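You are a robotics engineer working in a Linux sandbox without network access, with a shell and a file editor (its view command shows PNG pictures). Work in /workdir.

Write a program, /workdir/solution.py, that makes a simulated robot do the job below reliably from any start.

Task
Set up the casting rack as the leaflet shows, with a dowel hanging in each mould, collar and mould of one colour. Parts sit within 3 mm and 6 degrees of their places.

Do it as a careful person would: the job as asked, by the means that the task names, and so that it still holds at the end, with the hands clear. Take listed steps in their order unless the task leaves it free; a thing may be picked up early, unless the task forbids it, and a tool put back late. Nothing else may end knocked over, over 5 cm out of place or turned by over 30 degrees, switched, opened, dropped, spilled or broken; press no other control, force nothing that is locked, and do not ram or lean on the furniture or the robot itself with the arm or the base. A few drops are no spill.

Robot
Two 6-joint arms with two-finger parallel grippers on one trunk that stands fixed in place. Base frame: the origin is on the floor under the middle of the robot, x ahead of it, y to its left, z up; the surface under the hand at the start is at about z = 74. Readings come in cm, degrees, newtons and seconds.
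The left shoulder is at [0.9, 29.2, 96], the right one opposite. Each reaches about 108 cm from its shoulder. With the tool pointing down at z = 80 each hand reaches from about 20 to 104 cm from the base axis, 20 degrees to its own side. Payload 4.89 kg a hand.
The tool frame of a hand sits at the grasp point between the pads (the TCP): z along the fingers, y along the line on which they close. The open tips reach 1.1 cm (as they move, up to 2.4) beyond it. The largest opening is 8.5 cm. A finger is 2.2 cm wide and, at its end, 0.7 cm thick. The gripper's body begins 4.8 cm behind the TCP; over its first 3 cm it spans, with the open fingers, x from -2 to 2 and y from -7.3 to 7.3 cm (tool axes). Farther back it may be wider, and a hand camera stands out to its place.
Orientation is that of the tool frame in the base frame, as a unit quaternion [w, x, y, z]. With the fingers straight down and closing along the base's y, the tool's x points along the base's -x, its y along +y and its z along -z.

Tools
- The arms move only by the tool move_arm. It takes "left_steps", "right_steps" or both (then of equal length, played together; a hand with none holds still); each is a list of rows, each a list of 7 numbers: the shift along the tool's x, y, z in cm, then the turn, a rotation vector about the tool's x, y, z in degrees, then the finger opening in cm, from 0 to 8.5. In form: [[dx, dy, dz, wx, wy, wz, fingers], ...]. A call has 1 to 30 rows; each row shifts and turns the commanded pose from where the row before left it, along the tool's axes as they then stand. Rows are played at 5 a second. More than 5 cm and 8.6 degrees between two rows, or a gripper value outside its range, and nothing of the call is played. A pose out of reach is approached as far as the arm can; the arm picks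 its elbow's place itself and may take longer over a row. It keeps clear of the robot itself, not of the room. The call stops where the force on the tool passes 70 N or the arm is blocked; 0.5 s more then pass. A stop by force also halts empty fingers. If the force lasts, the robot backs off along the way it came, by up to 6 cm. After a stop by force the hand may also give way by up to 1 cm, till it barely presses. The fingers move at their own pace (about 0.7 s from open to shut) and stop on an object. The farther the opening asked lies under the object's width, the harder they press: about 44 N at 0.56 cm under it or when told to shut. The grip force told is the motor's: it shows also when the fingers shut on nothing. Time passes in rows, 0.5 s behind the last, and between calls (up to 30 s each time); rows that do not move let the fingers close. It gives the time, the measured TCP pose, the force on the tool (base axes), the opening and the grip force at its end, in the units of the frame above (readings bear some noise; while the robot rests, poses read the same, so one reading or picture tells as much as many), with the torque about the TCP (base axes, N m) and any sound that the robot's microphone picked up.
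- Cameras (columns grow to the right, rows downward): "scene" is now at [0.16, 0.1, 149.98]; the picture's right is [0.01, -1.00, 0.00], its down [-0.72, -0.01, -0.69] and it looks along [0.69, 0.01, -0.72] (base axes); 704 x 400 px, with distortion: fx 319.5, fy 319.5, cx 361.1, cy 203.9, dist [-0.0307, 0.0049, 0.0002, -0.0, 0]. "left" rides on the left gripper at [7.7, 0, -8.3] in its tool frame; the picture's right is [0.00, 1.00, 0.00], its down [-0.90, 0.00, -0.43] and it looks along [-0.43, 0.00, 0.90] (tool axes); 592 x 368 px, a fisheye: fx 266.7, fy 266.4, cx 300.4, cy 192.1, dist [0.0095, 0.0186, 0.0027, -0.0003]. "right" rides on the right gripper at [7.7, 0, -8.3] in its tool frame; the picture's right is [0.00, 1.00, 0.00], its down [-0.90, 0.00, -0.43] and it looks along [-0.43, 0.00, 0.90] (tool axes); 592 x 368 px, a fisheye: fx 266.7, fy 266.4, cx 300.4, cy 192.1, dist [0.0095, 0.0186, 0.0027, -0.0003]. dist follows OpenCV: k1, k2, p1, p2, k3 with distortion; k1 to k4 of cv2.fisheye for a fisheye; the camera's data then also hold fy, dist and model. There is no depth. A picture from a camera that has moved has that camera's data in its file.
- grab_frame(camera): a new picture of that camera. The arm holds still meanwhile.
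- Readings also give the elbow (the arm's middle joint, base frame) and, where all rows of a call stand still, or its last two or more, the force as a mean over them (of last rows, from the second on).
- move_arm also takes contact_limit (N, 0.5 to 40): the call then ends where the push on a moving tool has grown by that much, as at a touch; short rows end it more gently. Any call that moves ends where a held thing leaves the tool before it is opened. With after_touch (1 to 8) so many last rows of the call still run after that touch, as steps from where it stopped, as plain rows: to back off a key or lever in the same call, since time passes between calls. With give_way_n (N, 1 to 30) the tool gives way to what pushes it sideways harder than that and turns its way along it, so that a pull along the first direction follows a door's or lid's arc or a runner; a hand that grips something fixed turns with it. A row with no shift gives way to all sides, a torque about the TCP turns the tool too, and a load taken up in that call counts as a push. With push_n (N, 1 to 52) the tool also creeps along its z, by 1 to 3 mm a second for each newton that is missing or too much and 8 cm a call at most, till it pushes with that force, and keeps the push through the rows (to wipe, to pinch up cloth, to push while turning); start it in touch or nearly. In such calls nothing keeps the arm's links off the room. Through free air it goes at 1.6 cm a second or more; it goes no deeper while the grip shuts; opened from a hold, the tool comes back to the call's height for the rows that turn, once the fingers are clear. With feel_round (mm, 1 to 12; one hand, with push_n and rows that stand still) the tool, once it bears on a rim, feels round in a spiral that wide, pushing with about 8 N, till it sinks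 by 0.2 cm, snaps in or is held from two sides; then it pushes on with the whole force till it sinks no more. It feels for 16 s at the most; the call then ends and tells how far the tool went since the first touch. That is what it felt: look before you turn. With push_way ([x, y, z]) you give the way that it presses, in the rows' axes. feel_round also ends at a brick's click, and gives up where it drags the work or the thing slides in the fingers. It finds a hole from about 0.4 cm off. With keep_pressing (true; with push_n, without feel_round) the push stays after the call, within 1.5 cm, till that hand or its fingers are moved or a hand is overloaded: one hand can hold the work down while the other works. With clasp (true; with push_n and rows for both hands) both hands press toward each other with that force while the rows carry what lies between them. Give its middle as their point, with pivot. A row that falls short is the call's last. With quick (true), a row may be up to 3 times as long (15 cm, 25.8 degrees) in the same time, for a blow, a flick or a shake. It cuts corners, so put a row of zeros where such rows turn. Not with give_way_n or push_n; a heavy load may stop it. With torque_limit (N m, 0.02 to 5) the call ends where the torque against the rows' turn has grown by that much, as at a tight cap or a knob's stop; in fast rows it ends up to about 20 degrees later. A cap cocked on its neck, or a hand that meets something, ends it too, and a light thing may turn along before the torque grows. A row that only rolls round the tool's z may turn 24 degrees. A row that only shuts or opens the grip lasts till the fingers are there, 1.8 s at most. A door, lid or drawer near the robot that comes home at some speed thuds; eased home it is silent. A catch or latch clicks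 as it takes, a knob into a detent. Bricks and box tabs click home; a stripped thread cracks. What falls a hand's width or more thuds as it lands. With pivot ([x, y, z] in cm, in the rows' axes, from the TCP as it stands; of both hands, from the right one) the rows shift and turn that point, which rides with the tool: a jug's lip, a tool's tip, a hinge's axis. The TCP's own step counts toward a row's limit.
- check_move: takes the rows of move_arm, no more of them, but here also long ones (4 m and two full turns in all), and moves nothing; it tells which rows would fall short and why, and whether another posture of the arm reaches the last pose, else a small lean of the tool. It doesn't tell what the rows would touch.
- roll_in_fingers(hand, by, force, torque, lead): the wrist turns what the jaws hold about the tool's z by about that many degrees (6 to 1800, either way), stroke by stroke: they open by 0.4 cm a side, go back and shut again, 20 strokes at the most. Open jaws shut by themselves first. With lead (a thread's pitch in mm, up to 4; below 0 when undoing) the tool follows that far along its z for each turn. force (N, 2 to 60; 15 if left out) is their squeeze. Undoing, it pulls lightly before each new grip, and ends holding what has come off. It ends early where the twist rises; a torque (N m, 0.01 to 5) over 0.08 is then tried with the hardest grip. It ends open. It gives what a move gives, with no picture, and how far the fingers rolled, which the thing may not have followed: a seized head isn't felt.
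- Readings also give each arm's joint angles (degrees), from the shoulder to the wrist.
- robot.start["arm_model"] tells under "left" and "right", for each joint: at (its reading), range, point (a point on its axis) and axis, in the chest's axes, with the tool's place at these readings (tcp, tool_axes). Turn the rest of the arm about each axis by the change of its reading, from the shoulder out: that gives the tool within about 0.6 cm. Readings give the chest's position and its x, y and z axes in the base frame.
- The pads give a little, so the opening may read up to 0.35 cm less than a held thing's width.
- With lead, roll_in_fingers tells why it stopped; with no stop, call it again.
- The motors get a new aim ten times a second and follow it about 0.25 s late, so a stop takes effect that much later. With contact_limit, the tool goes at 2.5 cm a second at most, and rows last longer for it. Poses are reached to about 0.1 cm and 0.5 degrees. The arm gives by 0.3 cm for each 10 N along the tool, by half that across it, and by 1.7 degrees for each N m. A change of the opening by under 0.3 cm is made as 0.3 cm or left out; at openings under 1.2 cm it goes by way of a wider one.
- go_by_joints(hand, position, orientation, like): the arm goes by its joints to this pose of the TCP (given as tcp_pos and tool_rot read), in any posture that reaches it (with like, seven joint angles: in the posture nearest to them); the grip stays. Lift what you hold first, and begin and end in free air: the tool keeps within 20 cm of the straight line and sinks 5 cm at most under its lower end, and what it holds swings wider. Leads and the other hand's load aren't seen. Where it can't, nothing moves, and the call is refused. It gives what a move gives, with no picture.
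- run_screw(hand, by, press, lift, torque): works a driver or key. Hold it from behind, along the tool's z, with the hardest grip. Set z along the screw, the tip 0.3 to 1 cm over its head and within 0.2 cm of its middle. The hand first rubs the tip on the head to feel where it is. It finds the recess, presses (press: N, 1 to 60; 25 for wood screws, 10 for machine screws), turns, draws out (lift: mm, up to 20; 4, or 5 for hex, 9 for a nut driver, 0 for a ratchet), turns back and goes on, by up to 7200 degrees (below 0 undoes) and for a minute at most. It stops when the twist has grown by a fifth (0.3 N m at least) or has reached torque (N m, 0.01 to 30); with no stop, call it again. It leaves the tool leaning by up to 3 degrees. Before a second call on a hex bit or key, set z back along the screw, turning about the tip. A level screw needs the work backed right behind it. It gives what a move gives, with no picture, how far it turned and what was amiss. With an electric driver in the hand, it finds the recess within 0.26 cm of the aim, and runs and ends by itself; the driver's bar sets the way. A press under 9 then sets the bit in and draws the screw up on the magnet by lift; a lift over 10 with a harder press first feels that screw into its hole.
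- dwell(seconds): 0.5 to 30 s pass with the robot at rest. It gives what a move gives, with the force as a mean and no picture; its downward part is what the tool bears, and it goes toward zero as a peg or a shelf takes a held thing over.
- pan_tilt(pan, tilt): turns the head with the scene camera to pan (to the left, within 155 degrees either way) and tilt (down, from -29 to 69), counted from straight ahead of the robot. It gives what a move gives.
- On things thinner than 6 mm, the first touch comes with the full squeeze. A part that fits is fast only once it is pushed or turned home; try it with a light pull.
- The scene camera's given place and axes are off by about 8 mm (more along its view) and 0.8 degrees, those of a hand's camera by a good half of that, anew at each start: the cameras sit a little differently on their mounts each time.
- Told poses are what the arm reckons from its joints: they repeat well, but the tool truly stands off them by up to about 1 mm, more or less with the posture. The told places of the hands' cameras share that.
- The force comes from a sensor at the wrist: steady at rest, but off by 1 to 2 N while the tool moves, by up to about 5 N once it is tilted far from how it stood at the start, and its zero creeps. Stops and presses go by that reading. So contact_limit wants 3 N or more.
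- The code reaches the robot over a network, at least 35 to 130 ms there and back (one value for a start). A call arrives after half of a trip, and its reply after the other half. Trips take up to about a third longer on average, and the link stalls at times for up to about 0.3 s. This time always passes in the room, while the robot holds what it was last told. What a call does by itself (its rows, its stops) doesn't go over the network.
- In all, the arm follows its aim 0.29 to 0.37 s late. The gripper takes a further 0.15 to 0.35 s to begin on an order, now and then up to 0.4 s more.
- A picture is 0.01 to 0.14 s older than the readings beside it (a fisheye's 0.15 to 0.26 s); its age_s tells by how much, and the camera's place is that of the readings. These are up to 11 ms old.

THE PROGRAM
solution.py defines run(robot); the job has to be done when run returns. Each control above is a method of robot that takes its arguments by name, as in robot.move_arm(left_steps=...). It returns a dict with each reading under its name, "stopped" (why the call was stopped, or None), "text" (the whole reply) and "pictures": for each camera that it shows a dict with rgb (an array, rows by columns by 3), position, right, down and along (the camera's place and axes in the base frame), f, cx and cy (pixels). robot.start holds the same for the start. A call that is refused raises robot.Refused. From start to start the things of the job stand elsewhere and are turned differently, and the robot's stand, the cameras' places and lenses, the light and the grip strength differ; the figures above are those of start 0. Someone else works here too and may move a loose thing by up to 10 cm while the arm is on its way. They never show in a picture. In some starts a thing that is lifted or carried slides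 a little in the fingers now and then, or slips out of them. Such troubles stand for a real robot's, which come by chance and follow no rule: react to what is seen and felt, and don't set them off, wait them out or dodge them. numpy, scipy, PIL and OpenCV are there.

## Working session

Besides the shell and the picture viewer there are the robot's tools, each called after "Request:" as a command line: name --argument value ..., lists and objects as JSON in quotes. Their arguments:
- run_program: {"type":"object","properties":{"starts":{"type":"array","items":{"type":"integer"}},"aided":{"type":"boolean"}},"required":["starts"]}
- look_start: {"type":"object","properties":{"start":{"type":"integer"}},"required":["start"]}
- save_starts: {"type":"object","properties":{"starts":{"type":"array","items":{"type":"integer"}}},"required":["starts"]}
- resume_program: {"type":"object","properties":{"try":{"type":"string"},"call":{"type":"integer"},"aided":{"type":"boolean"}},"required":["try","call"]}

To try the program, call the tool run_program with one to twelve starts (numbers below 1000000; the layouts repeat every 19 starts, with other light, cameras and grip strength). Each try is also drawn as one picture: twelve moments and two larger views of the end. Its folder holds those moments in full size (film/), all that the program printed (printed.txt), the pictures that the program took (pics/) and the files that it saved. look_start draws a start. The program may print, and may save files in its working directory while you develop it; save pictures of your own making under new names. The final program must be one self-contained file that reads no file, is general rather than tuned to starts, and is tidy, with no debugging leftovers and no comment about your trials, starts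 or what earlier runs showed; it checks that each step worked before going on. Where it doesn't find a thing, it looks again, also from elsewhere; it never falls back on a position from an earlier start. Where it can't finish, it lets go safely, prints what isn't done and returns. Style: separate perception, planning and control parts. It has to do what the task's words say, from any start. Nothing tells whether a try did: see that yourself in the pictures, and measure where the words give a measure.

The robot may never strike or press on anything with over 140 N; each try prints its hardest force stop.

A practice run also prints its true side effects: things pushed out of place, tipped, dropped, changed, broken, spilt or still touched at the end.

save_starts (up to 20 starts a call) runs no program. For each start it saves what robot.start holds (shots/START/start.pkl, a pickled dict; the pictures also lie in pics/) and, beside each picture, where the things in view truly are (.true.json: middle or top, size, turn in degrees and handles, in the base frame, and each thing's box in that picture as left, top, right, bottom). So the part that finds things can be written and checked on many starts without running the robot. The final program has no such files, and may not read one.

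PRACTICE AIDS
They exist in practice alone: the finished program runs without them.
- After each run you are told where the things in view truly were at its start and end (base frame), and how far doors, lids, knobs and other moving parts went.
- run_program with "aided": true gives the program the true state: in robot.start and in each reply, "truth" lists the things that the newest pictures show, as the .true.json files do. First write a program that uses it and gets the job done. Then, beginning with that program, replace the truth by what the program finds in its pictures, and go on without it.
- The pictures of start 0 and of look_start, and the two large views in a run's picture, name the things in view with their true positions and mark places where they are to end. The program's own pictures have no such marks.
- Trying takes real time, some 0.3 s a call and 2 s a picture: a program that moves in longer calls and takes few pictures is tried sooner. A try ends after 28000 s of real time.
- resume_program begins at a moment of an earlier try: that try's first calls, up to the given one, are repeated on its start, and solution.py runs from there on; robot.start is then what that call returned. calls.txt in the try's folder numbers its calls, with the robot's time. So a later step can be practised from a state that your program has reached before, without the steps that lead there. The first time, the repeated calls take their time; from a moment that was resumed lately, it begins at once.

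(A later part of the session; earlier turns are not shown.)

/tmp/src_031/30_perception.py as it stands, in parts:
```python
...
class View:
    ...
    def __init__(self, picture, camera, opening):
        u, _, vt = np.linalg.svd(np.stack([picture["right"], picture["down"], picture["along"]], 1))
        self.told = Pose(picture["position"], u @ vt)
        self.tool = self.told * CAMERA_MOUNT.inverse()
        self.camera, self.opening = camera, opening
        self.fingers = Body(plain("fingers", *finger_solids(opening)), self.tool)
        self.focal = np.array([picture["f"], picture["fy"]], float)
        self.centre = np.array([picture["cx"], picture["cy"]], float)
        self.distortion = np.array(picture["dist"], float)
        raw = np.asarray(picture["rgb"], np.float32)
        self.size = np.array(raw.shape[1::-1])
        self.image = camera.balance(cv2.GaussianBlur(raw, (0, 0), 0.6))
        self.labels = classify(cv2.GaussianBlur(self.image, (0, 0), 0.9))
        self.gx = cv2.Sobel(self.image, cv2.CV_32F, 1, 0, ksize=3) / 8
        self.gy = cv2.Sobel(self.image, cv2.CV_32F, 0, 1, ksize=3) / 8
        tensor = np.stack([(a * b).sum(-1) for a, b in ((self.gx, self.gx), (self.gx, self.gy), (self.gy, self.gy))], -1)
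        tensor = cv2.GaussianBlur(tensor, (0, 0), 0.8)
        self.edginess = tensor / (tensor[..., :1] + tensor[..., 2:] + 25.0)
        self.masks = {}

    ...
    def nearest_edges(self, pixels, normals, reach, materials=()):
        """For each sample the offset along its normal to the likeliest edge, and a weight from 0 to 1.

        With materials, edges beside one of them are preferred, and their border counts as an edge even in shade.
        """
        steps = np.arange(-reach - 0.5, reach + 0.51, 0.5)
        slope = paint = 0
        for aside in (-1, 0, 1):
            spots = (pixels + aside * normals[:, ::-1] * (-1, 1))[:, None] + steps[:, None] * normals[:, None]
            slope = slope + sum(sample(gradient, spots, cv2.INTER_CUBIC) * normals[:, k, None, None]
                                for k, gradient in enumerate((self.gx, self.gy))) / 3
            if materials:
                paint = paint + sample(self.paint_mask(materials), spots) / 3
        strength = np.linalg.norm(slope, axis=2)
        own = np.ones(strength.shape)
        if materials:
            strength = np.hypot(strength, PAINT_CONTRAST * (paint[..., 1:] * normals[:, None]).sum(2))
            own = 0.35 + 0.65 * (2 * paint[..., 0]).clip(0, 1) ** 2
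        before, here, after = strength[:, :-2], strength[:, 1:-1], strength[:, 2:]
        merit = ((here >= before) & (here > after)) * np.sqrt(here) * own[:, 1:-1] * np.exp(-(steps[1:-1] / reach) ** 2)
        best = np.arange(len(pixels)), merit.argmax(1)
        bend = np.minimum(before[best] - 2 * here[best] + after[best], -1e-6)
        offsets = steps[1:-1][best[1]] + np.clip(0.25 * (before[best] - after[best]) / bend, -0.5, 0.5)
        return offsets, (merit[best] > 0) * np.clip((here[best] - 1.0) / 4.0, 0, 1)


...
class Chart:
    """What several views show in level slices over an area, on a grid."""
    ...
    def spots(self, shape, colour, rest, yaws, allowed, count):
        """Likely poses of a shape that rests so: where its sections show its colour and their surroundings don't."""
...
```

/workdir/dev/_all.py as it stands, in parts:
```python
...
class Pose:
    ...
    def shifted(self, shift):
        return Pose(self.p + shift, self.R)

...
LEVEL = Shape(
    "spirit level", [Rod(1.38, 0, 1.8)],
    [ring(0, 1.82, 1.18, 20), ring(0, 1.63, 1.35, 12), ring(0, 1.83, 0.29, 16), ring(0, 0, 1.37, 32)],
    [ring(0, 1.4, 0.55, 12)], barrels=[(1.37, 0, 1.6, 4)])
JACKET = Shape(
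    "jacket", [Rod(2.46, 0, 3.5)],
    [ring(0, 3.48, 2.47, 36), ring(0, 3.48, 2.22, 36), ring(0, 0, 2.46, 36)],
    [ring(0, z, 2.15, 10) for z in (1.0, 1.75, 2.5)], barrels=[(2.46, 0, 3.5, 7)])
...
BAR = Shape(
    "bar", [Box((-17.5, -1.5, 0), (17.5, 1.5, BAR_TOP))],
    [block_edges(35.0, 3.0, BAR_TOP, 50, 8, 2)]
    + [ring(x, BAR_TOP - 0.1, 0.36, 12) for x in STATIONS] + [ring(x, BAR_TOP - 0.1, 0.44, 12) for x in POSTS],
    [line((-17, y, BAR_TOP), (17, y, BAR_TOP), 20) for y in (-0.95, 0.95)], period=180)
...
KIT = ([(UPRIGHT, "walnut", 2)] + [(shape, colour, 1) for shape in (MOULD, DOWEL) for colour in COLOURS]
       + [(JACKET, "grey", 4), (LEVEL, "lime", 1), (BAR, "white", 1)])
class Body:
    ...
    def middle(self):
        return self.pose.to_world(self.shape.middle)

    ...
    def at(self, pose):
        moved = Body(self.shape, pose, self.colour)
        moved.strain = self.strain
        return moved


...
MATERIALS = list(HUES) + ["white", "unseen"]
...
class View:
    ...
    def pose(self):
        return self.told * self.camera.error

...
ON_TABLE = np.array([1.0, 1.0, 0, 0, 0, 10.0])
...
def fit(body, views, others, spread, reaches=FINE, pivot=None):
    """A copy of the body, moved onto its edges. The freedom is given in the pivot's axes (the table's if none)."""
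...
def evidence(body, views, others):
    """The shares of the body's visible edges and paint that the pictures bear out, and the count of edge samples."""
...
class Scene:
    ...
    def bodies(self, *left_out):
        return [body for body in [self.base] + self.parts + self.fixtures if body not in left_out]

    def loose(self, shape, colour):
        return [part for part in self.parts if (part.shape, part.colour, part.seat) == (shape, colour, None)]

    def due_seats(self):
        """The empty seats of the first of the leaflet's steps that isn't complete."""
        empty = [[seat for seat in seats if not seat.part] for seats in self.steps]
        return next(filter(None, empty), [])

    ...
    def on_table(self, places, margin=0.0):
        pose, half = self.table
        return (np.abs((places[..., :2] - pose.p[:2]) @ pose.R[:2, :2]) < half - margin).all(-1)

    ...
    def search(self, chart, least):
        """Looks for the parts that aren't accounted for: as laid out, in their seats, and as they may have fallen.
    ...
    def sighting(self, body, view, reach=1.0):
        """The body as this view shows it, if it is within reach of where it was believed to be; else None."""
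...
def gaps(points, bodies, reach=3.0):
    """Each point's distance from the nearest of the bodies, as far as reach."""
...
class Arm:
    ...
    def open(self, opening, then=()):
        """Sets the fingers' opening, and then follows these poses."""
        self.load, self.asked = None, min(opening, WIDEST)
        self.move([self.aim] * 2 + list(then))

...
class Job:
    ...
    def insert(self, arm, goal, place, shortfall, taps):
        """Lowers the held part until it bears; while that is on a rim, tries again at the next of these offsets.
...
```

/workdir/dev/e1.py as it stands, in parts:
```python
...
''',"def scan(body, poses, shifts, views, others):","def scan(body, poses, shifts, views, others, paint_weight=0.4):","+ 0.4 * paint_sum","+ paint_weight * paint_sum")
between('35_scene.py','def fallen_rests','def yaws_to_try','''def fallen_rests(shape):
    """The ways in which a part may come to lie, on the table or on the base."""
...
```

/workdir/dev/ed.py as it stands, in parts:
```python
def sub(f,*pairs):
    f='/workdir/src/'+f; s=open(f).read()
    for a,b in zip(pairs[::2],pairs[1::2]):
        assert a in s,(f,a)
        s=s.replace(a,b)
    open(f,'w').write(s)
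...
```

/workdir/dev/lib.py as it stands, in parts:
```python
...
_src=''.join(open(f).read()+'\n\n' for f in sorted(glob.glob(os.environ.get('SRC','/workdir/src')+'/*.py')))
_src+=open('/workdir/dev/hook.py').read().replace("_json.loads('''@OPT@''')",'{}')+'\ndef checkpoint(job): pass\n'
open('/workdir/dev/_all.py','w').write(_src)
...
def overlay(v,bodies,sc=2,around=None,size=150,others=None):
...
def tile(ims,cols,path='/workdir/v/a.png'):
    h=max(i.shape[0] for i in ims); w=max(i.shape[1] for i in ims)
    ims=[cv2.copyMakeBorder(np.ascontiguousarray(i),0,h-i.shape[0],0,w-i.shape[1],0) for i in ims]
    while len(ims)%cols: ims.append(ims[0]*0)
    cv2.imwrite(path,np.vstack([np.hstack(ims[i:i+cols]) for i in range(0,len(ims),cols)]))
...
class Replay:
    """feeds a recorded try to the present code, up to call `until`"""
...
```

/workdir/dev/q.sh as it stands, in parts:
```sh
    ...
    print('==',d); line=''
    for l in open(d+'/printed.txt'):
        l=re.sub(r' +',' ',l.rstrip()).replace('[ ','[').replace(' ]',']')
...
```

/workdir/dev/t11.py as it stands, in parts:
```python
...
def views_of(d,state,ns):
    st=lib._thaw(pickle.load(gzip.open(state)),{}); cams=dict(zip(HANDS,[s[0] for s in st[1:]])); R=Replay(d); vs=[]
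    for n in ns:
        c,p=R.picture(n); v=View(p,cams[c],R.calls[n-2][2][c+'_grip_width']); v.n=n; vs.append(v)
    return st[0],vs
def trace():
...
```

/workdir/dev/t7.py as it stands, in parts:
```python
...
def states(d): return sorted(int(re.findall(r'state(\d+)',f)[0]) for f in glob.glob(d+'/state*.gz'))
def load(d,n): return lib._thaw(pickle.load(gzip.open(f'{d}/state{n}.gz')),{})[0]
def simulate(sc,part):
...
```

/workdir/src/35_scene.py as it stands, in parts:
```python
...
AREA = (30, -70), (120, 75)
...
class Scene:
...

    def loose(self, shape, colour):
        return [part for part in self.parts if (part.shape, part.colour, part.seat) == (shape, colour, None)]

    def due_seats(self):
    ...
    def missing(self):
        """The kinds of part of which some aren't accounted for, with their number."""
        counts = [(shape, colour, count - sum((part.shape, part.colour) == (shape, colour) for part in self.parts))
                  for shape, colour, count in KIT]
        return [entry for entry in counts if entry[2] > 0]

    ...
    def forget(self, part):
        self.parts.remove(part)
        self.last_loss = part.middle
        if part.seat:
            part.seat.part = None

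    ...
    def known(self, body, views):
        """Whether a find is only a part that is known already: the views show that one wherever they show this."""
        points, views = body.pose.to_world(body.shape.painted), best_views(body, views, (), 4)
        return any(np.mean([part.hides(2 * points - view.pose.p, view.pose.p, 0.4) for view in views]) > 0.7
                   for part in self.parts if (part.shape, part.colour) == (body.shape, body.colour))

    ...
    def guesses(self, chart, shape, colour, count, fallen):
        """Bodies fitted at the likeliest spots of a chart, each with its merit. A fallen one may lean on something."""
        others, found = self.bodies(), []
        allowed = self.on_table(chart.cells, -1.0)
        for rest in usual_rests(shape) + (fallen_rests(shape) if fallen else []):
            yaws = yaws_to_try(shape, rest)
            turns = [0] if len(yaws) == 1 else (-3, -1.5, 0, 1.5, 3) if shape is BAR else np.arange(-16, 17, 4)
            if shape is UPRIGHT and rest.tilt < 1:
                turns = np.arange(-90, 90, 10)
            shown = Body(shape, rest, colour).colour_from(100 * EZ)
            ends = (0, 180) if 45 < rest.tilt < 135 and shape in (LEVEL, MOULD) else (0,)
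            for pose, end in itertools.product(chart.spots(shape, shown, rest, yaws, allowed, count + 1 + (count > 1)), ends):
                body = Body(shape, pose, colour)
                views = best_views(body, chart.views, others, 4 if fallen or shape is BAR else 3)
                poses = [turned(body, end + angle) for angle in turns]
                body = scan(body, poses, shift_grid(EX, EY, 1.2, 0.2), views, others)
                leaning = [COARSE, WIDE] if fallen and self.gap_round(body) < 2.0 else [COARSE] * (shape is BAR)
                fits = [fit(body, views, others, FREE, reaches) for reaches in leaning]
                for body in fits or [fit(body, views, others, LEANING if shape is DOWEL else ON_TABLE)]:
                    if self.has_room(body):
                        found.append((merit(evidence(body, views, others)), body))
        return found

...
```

```bash
cd /workdir; cat > dev/t29.py <<'E'
# evidence of true sightings vs. phantoms on bare table, per run
from t11 import *
for d in sys.argv[1:]:
    R=Replay(d); ns=states(d); txt=open(d+'/printed.txt').read()
    out=[]; noise=[]
    for n in ns[:9]:
        sc=load(d,n); seat=sc.due_seats()[0]
        m=re.search(r'\[(\d+)\]    seen.*\n\[(\d+)\]    seen',txt[re.search(rf'^\[({n}|{n+1}|{n+2})\] [a-z]',txt,re.M).start():])
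        if not m: continue
        _,vs=views_of(d,f'{d}/state{n}.gz',[int(m.group(1)),int(m.group(2))])
        part=min(sc.loose(seat.shape,seat.colour),key=lambda p:np.linalg.norm(p.middle-vs[1].tool.p))
        if part.shape not in (JACKET,LEVEL): continue
        for v in vs:
            s=sc.sighting(part,v,1.0); o=sc.bodies(part)
            g=np.sqrt((v.gx**2+v.gy**2).sum(-1)); tb=v.labels==MATERIALS.index('table'); noise.append(np.median(g[tb]))
            ph=[]
            for k in range(6):
                q=part.at(part.pose.shifted(6.5*np.array([np.cos(k*1.05),np.sin(k*1.05),0])))
                if gaps(q.skin,o).min()>1 and sc.on_table(q.skin,1).all():
                    q=fit(q,[v],o+[part],ON_TABLE); e=evidence(q,[v],o+[part])
                    if e.count>30: ph.append(e.edges)
            out.append((evidence(s,[v],o).edges if s else 0,max(ph,default=0)))
    out=np.array(out); print(d[5:],'noise',np.round(np.mean(noise),2),'true',out[:,0].round(2),'phantom',out[:,1].round(2),flush=True)
E
python3 dev/t29.py runs/036_start35 runs/036_start34 runs/013_start25 runs/013_start27 runs/013_start28 runs/020_start29 runs/020_start31 runs/026_start32 2>&1 | tail -20
```

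```text
036_start35 noise 2.07 true [0.71 0.89 0.87 0.55 0.88 0.86 0.85 0.92 0.9  0.79 0.93 0.87 0.85 0.73] phantom [0.23 0.41 0.45 0.53 0.19 0.46 0.38 0.34 0.4  0.64 0.13 0.21 0.43 0.56]
036_start34 noise 1.63 true [0.8  0.87 0.84 0.88 0.91 0.97 0.92 0.9  0.94 0.94 0.9  0.88] phantom [0.   0.   0.   0.   0.28 0.3  0.16 0.23 0.26 0.28 0.35 0.64]
013_start25 noise 2.37 true [0.69 0.92 0.86 0.91 0.89 0.82 0.91 0.88 0.66 0.63] phantom [0.35 0.47 0.36 0.51 0.   0.   0.42 0.52 0.44 0.58]
013_start27 noise 2.05 true [0.78 0.92 0.9  0.88 0.89 0.83 0.87 0.91 0.83 0.83] phantom [0.   0.   0.31 0.47 0.31 0.45 0.25 0.41 0.37 0.46]
013_start28 noise 1.73 true [0.69 0.82 0.92 0.9  0.88 0.92 0.82 0.76 0.85 0.81] phantom [0.25 0.18 0.3  0.33 0.22 0.27 0.21 0.28 0.22 0.35]
020_start29 noise 1.86 true [0.73 0.78 0.87 0.85 0.85 0.92 0.92 0.87 0.94 0.94] phantom [0.24 0.31 0.28 0.   0.27 0.   0.31 0.35 0.28 0.36]
020_start31 noise 1.87 true [0.88 0.77 0.9  0.9  0.93 0.88 0.94 0.89 0.94 0.92] phantom [0.25 0.17 0.43 0.69 0.22 0.23 0.22 0.25 0.27 0.2 ]
026_start32 noise 1.94 true [0.74 0.85 0.92 0.93 0.88 0.9  0.94 0.92 0.88 0.94] phantom [0.19 0.2  0.31 0.41 0.36 0.45 0.15 0.27 0.53 0.58]
```

```bash
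cd /workdir; cat > /tmp/e.py <<'E'
import sys; sys.path.insert(0,'/workdir/dev')
from ed import *
sub('35_scene.py','''        allowed = self.on_table(chart.cells, -1.0)
        for rest in''','''        allowed = self.on_table(chart.cells, -1.0)
        count += 1 + (count > 1) + len(self.alike(shape, colour))
        for rest in''',
'chart.spots(shape, shown, rest, yaws, allowed, count + 1 + (count > 1))','chart.spots(shape, shown, rest, yaws, allowed, count)',
'''    def loose(self, shape, colour):
        return [part for part in self.parts if (part.shape, part.colour, part.seat) == (shape, colour, None)]
''','''    def alike(self, shape, colour):
        return [part for part in self.parts if (part.shape, part.colour) == (shape, colour)]

    def loose(self, shape, colour):
        return [part for part in self.alike(shape, colour) if not part.seat]
''',
'''        counts = [(shape, colour, count - sum((part.shape, part.colour) == (shape, colour) for part in self.parts))
                  for shape, colour, count in KIT]
''','''        counts = [(shape, colour, count - len(self.alike(shape, colour))) for shape, colour, count in KIT]
''',
'''                   for part in self.parts if (part.shape, part.colour) == (body.shape, body.colour))''','''                   for part in self.alike(body.shape, body.colour))''')
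E
python3 /tmp/e.py; cat > /tmp/t.py <<'E'
import sys; sys.path.insert(0,'/workdir/dev')
from t11 import *
d='runs/036_start35'; sc,vs=views_of(d,d+'/state38.gz',[47,49,51]); trace()
sc.forget(min(sc.parts,key=lambda p:np.linalg.norm(p.middle-(54,19,76)))); t=time.time()
sc.search(Chart(vs,*AREA),1.15); p=sc.parts[-1]; print(p,p.middle.round(2),p.pose.tilt,sc.missing(),time.time()-t)
E
python3 /tmp/t.py; rm -rf /tmp/srcx; cp -r src /tmp/srcx; sed -i 's/np.clip((here\[best\] - 1.0) \/ 4.0, 0, 1)/np.clip((here[best] - self.grain) \/ 4.0, 0, 1)/; s/^        self.masks = {}/        self.masks = {}; self.grain = 0.9*np.median(np.sqrt((self.gx**2+self.gy**2).sum(-1))[self.labels==0])/' /tmp/srcx/30_perception.py; SRC=/tmp/srcx python3 dev/t29.py runs/036_start35 runs/036_start34 runs/013_start25 runs/013_start27 runs/013_start28 runs/020_start29 runs/020_start31 runs/026_start32 2>&1 | tail -20
```

```text
036_start35 noise 2.07 true [0.71 0.89 0.84 0.   0.86 0.85 0.85 0.9  0.88 0.77 0.93 0.87 0.84 0.65] phantom [0.19 0.34 0.19 0.22 0.14 0.39 0.19 0.14 0.29 0.41 0.09 0.18 0.25 0.43]
036_start34 noise 1.63 true [0.8  0.87 0.84 0.86 0.91 0.97 0.92 0.9  0.94 0.94 0.9  0.86] phantom [0.   0.   0.   0.   0.21 0.2  0.08 0.14 0.2  0.23 0.25 0.59]
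013_start25 noise 2.37 true [0.69 0.92 0.83 0.89 0.88 0.81 0.91 0.85 0.63 0.  ] phantom [0.14 0.22 0.15 0.27 0.   0.   0.27 0.3  0.31 0.34]
013_start27 noise 2.05 true [0.78 0.91 0.89 0.87 0.88 0.81 0.87 0.9  0.83 0.83] phantom [0.   0.   0.19 0.26 0.19 0.33 0.13 0.33 0.21 0.3 ]
013_start28 noise 1.73 true [0.69 0.82 0.92 0.9  0.87 0.9  0.81 0.73 0.84 0.79] phantom [0.19 0.15 0.16 0.24 0.1  0.16 0.13 0.2  0.14 0.18]
020_start29 noise 1.86 true [0.73 0.78 0.87 0.84 0.84 0.9  0.91 0.85 0.94 0.93] phantom [0.21 0.3  0.16 0.   0.15 0.   0.22 0.27 0.15 0.29]
020_start31 noise 1.87 true [0.88 0.77 0.86 0.85 0.94 0.87 0.93 0.89 0.93 0.92] phantom [0.16 0.16 0.13 0.26 0.14 0.18 0.17 0.18 0.22 0.13]
026_start32 noise 1.94 true [0.74 0.85 0.92 0.92 0.88 0.88 0.93 0.92 0.87 0.93] phantom [0.15 0.14 0.2  0.21 0.22 0.25 0.12 0.17 0.35 0.38]Traceback (most recent call last):
  File "/tmp/t.py", line 3, in <module>
    d='runs/036_start35'; sc,vs=views_of(d,d+'/state38.gz',[47,49,51]); trace()
                                ~~~~~~~~^^^^^^^^^^^^^^^^^^^^^^^^^^^^^^
  File "/workdir/dev/t11.py", line 4, in views_of
    st=lib._thaw(pickle.load(gzip.open(state)),{}); cams=dict(zip(HANDS,[s[0] for s in st[1:]])); R=Replay(d); vs=[]
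                             ~~~~~~~~~^^^^^^^
    binary_file = GzipFile(filename, gz_mode, compresslevel)
    fileobj = self.myfileobj = builtins.open(filename, mode or 'rb')
                               ~~~~~~~~~~~~~^^^^^^^^^^^^^^^^^^^^^^^^
FileNotFoundError: [Errno 2] No such file or directory: 'runs/036_start35/state38.gz'
```

```bash
cd /workdir; sed -i 's/state38/state37/' /tmp/t.py; python3 /tmp/t.py; grep -h "seen " runs/01[0-9]*/printed.txt runs/02*/printed.txt runs/03*/printed.txt | sed 's/.* e\([0-9.]*\) p.*/\1/' | sort -n | head -30 | tr '\n' ' '; echo; grep -n "seen .* e0\.[56]" runs/01[0-3]*/printed.txt runs/02[056]*/printed.txt runs/036*/printed.txt; grep -c "seen " runs/01[0-3]*/printed.txt runs/02[056]*/printed.txt | awk -F: '{s+=$2} END {print s}'
```

```text
   guesses jacket [54.9 28.5 75.8] 0 [  0.83   0.5  163.  ] 1.08 True
   guesses jacket [52.3 39.6 75.8] 0 [ 0.73  0.5  94.  ] 0.98 True
   guesses jacket [58.2 17.  75.8] 0 [  0.81   0.94 311.  ] 1.28 True
   guesses jacket [84.2 29.6 75.8] 0 [  0.57   0.95 147.  ] 1.05 True
[0]    merit jacket 1.43
jacket [58.18 17.03 75.75] 0.0 [] 0.7879459857940674
0.56 0.56 0.58 0.59 0.60 0.61 0.63 0.64 0.64 0.66 0.68 0.69 0.69 0.69 0.69 0.69 0.69 0.69 0.69 0.69 0.69 0.69 0.70 0.71 0.71 0.71 0.71 0.71 0.72 0.72 
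runs/010_start5/printed.txt:3:[28]    seen [-0.05 -0.    0.  ] e0.69 p0.96 n71
runs/010_start5/printed.txt:47:[71]    seen [0.07 0.05 0.  ] e0.61 p0.92 n103
runs/010_start5/printed.txt:48:[73]    seen [-0.02  0.03  0.  ] e0.56 p0.73 n103
runs/012_start21/printed.txt:3:[28]    seen [-0.01  0.03  0.  ] e0.69 p0.96 n71
runs/012_start22/printed.txt:3:[28]    seen [-0.03  0.02  0.  ] e0.69 p0.96 n72
runs/012_start22/printed.txt:162:[172]    seen [-0.04  0.02  0.  ] e0.69 p0.97 n92
runs/012_start22/printed.txt:238:[237]    seen [ 0.11 -0.12  0.  ] e0.69 p0.97 n68
runs/012_start22/printed.txt:239:[239]    seen [0.18 0.01 0.  ] e0.60 p0.97 n65
runs/012_start22/printed.txt:266:[273]    seen [-1.04  0.15 -0.  ] e0.69 p0.97 n68
runs/013_start25/printed.txt:3:[28]    seen [0.01 0.06 0.  ] e0.69 p0.96 n71
runs/013_start25/printed.txt:49:[73]    seen [0.05 0.13 0.  ] e0.66 p0.89 n103
runs/013_start25/printed.txt:50:[75]    seen [0.02 0.05 0.  ] e0.63 p0.63 n102
runs/013_start28/printed.txt:3:[28]    seen [-0.02  0.05  0.  ] e0.69 p0.96 n71
runs/020_start30/printed.txt:19:[28]    seen [-0.05 -0.04  0.  ] e0.69 p0.81 n72
runs/025_start32/printed.txt:19:[28]    seen [-0.04  0.07  0.  ] e0.69 p0.96 n71
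runs/036_start34/printed.txt:166:[194]    seen [ 0.04 -0.01  0.  ] e0.68 p0.98 n81
runs/036_start35/printed.txt:31:[42]    seen [0.54 0.43 0.  ] e0.56 p0.89 n102
413
```

```bash
cd /workdir; sed -n 48p runs/013_start25/printed.txt; sed -n 46p runs/010_start5/printed.txt; cat > /tmp/t.py <<'E'
import sys; sys.path.insert(0,'/workdir/dev')
from t11 import *
ims=[]
for d,ns in (('runs/013_start25',[73,75]),('runs/010_start5',[71,73])):
    n=max(k for k in states(d) if k<ns[0]); sc,vs=views_of(d,f'{d}/state{n}.gz',ns)
    part=min(sc.loose(JACKET,'grey'),key=lambda p:np.linalg.norm(p.middle-vs[1].tool.p))
    for v in vs:
        s=sc.sighting(part,v,1.0); ims.append(overlay(v,[s or part],sc=3,around=part.middle,size=170,others=sc.bodies(part)))
        ims.append(overlay(v,[],sc=3,around=part.middle,size=170))
tile(ims,4)
E
rm -f v/a.png; python3 /tmp/t.py
```

```text
[71] jacket False left 0.8 4.95 [ 92.  31.  78. -44.  12.  -4.] 0.0
[69] jacket False left 3.6 4.95 [102.  44.  78. -26.  35.  -6.] 0.0
```

View /workdir/v/a.png

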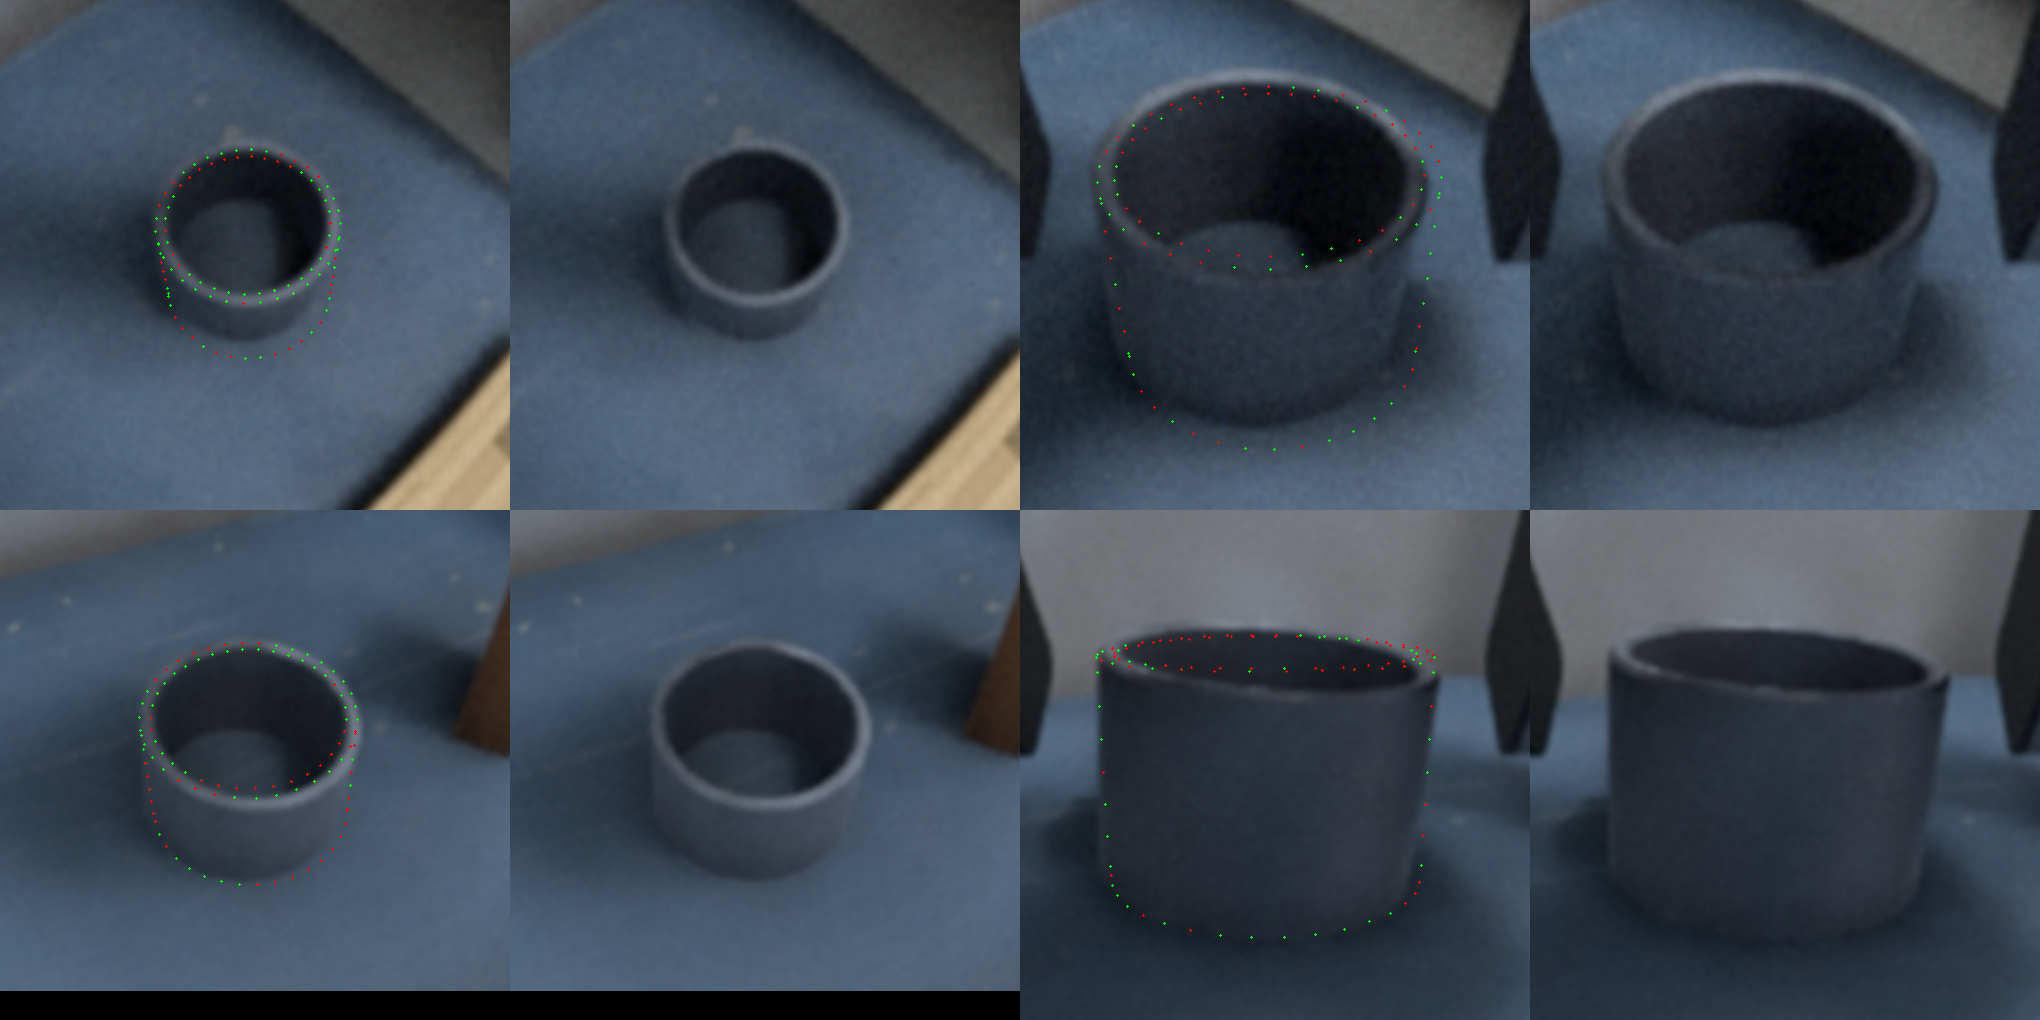

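```bash
cd /workdir; ls runs/036_start34/state2*; ls runs/036_start34/c2[2-6]*.png | tr '\n' ' '; rm -f v/a.png; ALL=1 python3 dev/t11.py runs/036_start34 runs/036_start34/state229.gz bar 231 233 235 238 240 243
```

```text
runs/036_start34/state204.gz
runs/036_start34/state214.gz
runs/036_start34/state229.gz
runs/036_start34/state26.gz
runs/036_start34/state265.gz
runs/036_start34/c22.png runs/036_start34/c225.png runs/036_start34/c227.png runs/036_start34/c229.png runs/036_start34/c231.png runs/036_start34/c233.png runs/036_start34/c235.png runs/036_start34/c237.png runs/036_start34/c24.png runs/036_start34/c240.png runs/036_start34/c243.png runs/036_start34/c245.png runs/036_start34/c247.png runs/036_start34/c249.png runs/036_start34/c252.png runs/036_start34/c254.png runs/036_start34/c257.png runs/036_start34/c259.png runs/036_start34/c26.png runs/036_start34/c262.png runs/036_start34/c265.png Traceback (most recent call last):
  File "/workdir/dev/t11.py", line 19, in <module>
    sc,vs=views_of(d,state,ns); trace()
          ~~~~~~~~^^^^^^^^^^^^
  File "/workdir/dev/t11.py", line 6, in views_of
    c,p=R.picture(n); v=View(p,cams[c],R.calls[n-2][2][c+'_grip_width']); v.n=n; vs.append(v)
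        ~~~~~~~~~^^^
  File "/workdir/dev/lib.py", line 37, in picture
    r=s.calls[n-1][2]; c=list(r['pictures'])[0]
                         ~~~~~~~~~~~~~~~~~~~^^^
IndexError: list index out of range
```

View /workdir/v/a.png

```text
The path /workdir/v/a.png does not exist. Please provide a valid path.
```

```bash
cd /workdir; rm -f v/a.png; ALL=1 python3 dev/t11.py runs/036_start34 runs/036_start34/state229.gz bar 231 233 235 237 240 243;  python3 - <<'E'
import sys; sys.path.insert(0,'/workdir/dev')
from t11 import *
d='runs/036_start34'
sc,vs=views_of(d,d+'/state229.gz',[225,227,229,231,233,235,237,240,243]); p=[p for p in sc.parts if p.shape is BAR][0]
print(p.pose.p,p.pose.R.round(2),[np.round(evidence(p,[v],sc.bodies(p)),2).tolist() for v in vs])
tile([overlay(v,[p],sc=1,others=sc.bodies()) for v in vs],3)
E
```

```text
   guesses bar [67.3  5.3 75.7] 2 [4.50e-01 6.30e-01 8.94e+02] 0.0 False
   guesses bar [69.4  5.3 75.3] 7 [5.20e-01 4.30e-01 8.95e+02] 0.75 True
   guesses bar [67.8  6.1 75.7] 27 [4.90e-01 6.30e-01 8.81e+02] 0.8 True
   seat_guesses bar [75.7  5.5 85.4] 1 [4.70e-01 2.90e-01 6.82e+02] 0.0 True
   seat_guesses bar [75.6  5.4 86.4] 2 [4.80e-01 3.50e-01 6.95e+02] 0.66 True
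   seat_guesses bar [75.6  5.5 87.4] 2 [4.60e-01 4.70e-01 6.92e+02] 0.72 True
   guesses bar [67.3  5.3 75.7] 2 [4.50e-01 6.30e-01 8.94e+02] 0.0 False
   guesses bar [67.9  5.9 75.7] 25 [5.20e-01 6.20e-01 8.97e+02] 0.83 True
   guesses bar [69.4  5.3 75.3] 7 [5.20e-01 4.30e-01 8.95e+02] 0.75 True
   guesses bar [69.4  5.7 75.3] 7 [5.50e-01 4.60e-01 9.03e+02] 0.81 True
   guesses bar [67.8  6.1 75.7] 27 [4.90e-01 6.30e-01 8.81e+02] 0.8 True
   guesses bar [67.9  5.8 75.7] 25 [5.50e-01 6.20e-01 8.97e+02] 0.86 True
   guesses bar [66.2  5.3 78.1] 96 [5.30e-01 7.30e-01 6.83e+02] 0.9 False
   guesses bar [66.5  5.8 76.8] 17 [5.70e-01 6.60e-01 8.81e+02] 0.94 False
upright [75.22 21.2  80.7 ] 0.0 [(<lib.Shape object at 0x7f70d56972f0>, 'white', 1)] 14.491683721542358
[68.09696797  5.94202623 75.51127684] [[-0.02 -0.04 -1.  ]
 [ 1.    0.   -0.02]
 [ 0.   -1.    0.04]] [[0.93, 0.98, 115.0], [0.69, 0.48, 242.0], [0.98, 0.99, 172.0], [0.67, 0.55, 242.0], [0.93, 0.98, 114.0], [0.67, 0.33, 219.0], [0.69, 0.57, 242.0], [0.67, 0.35, 212.0], [0.98, 0.99, 172.0]]
```

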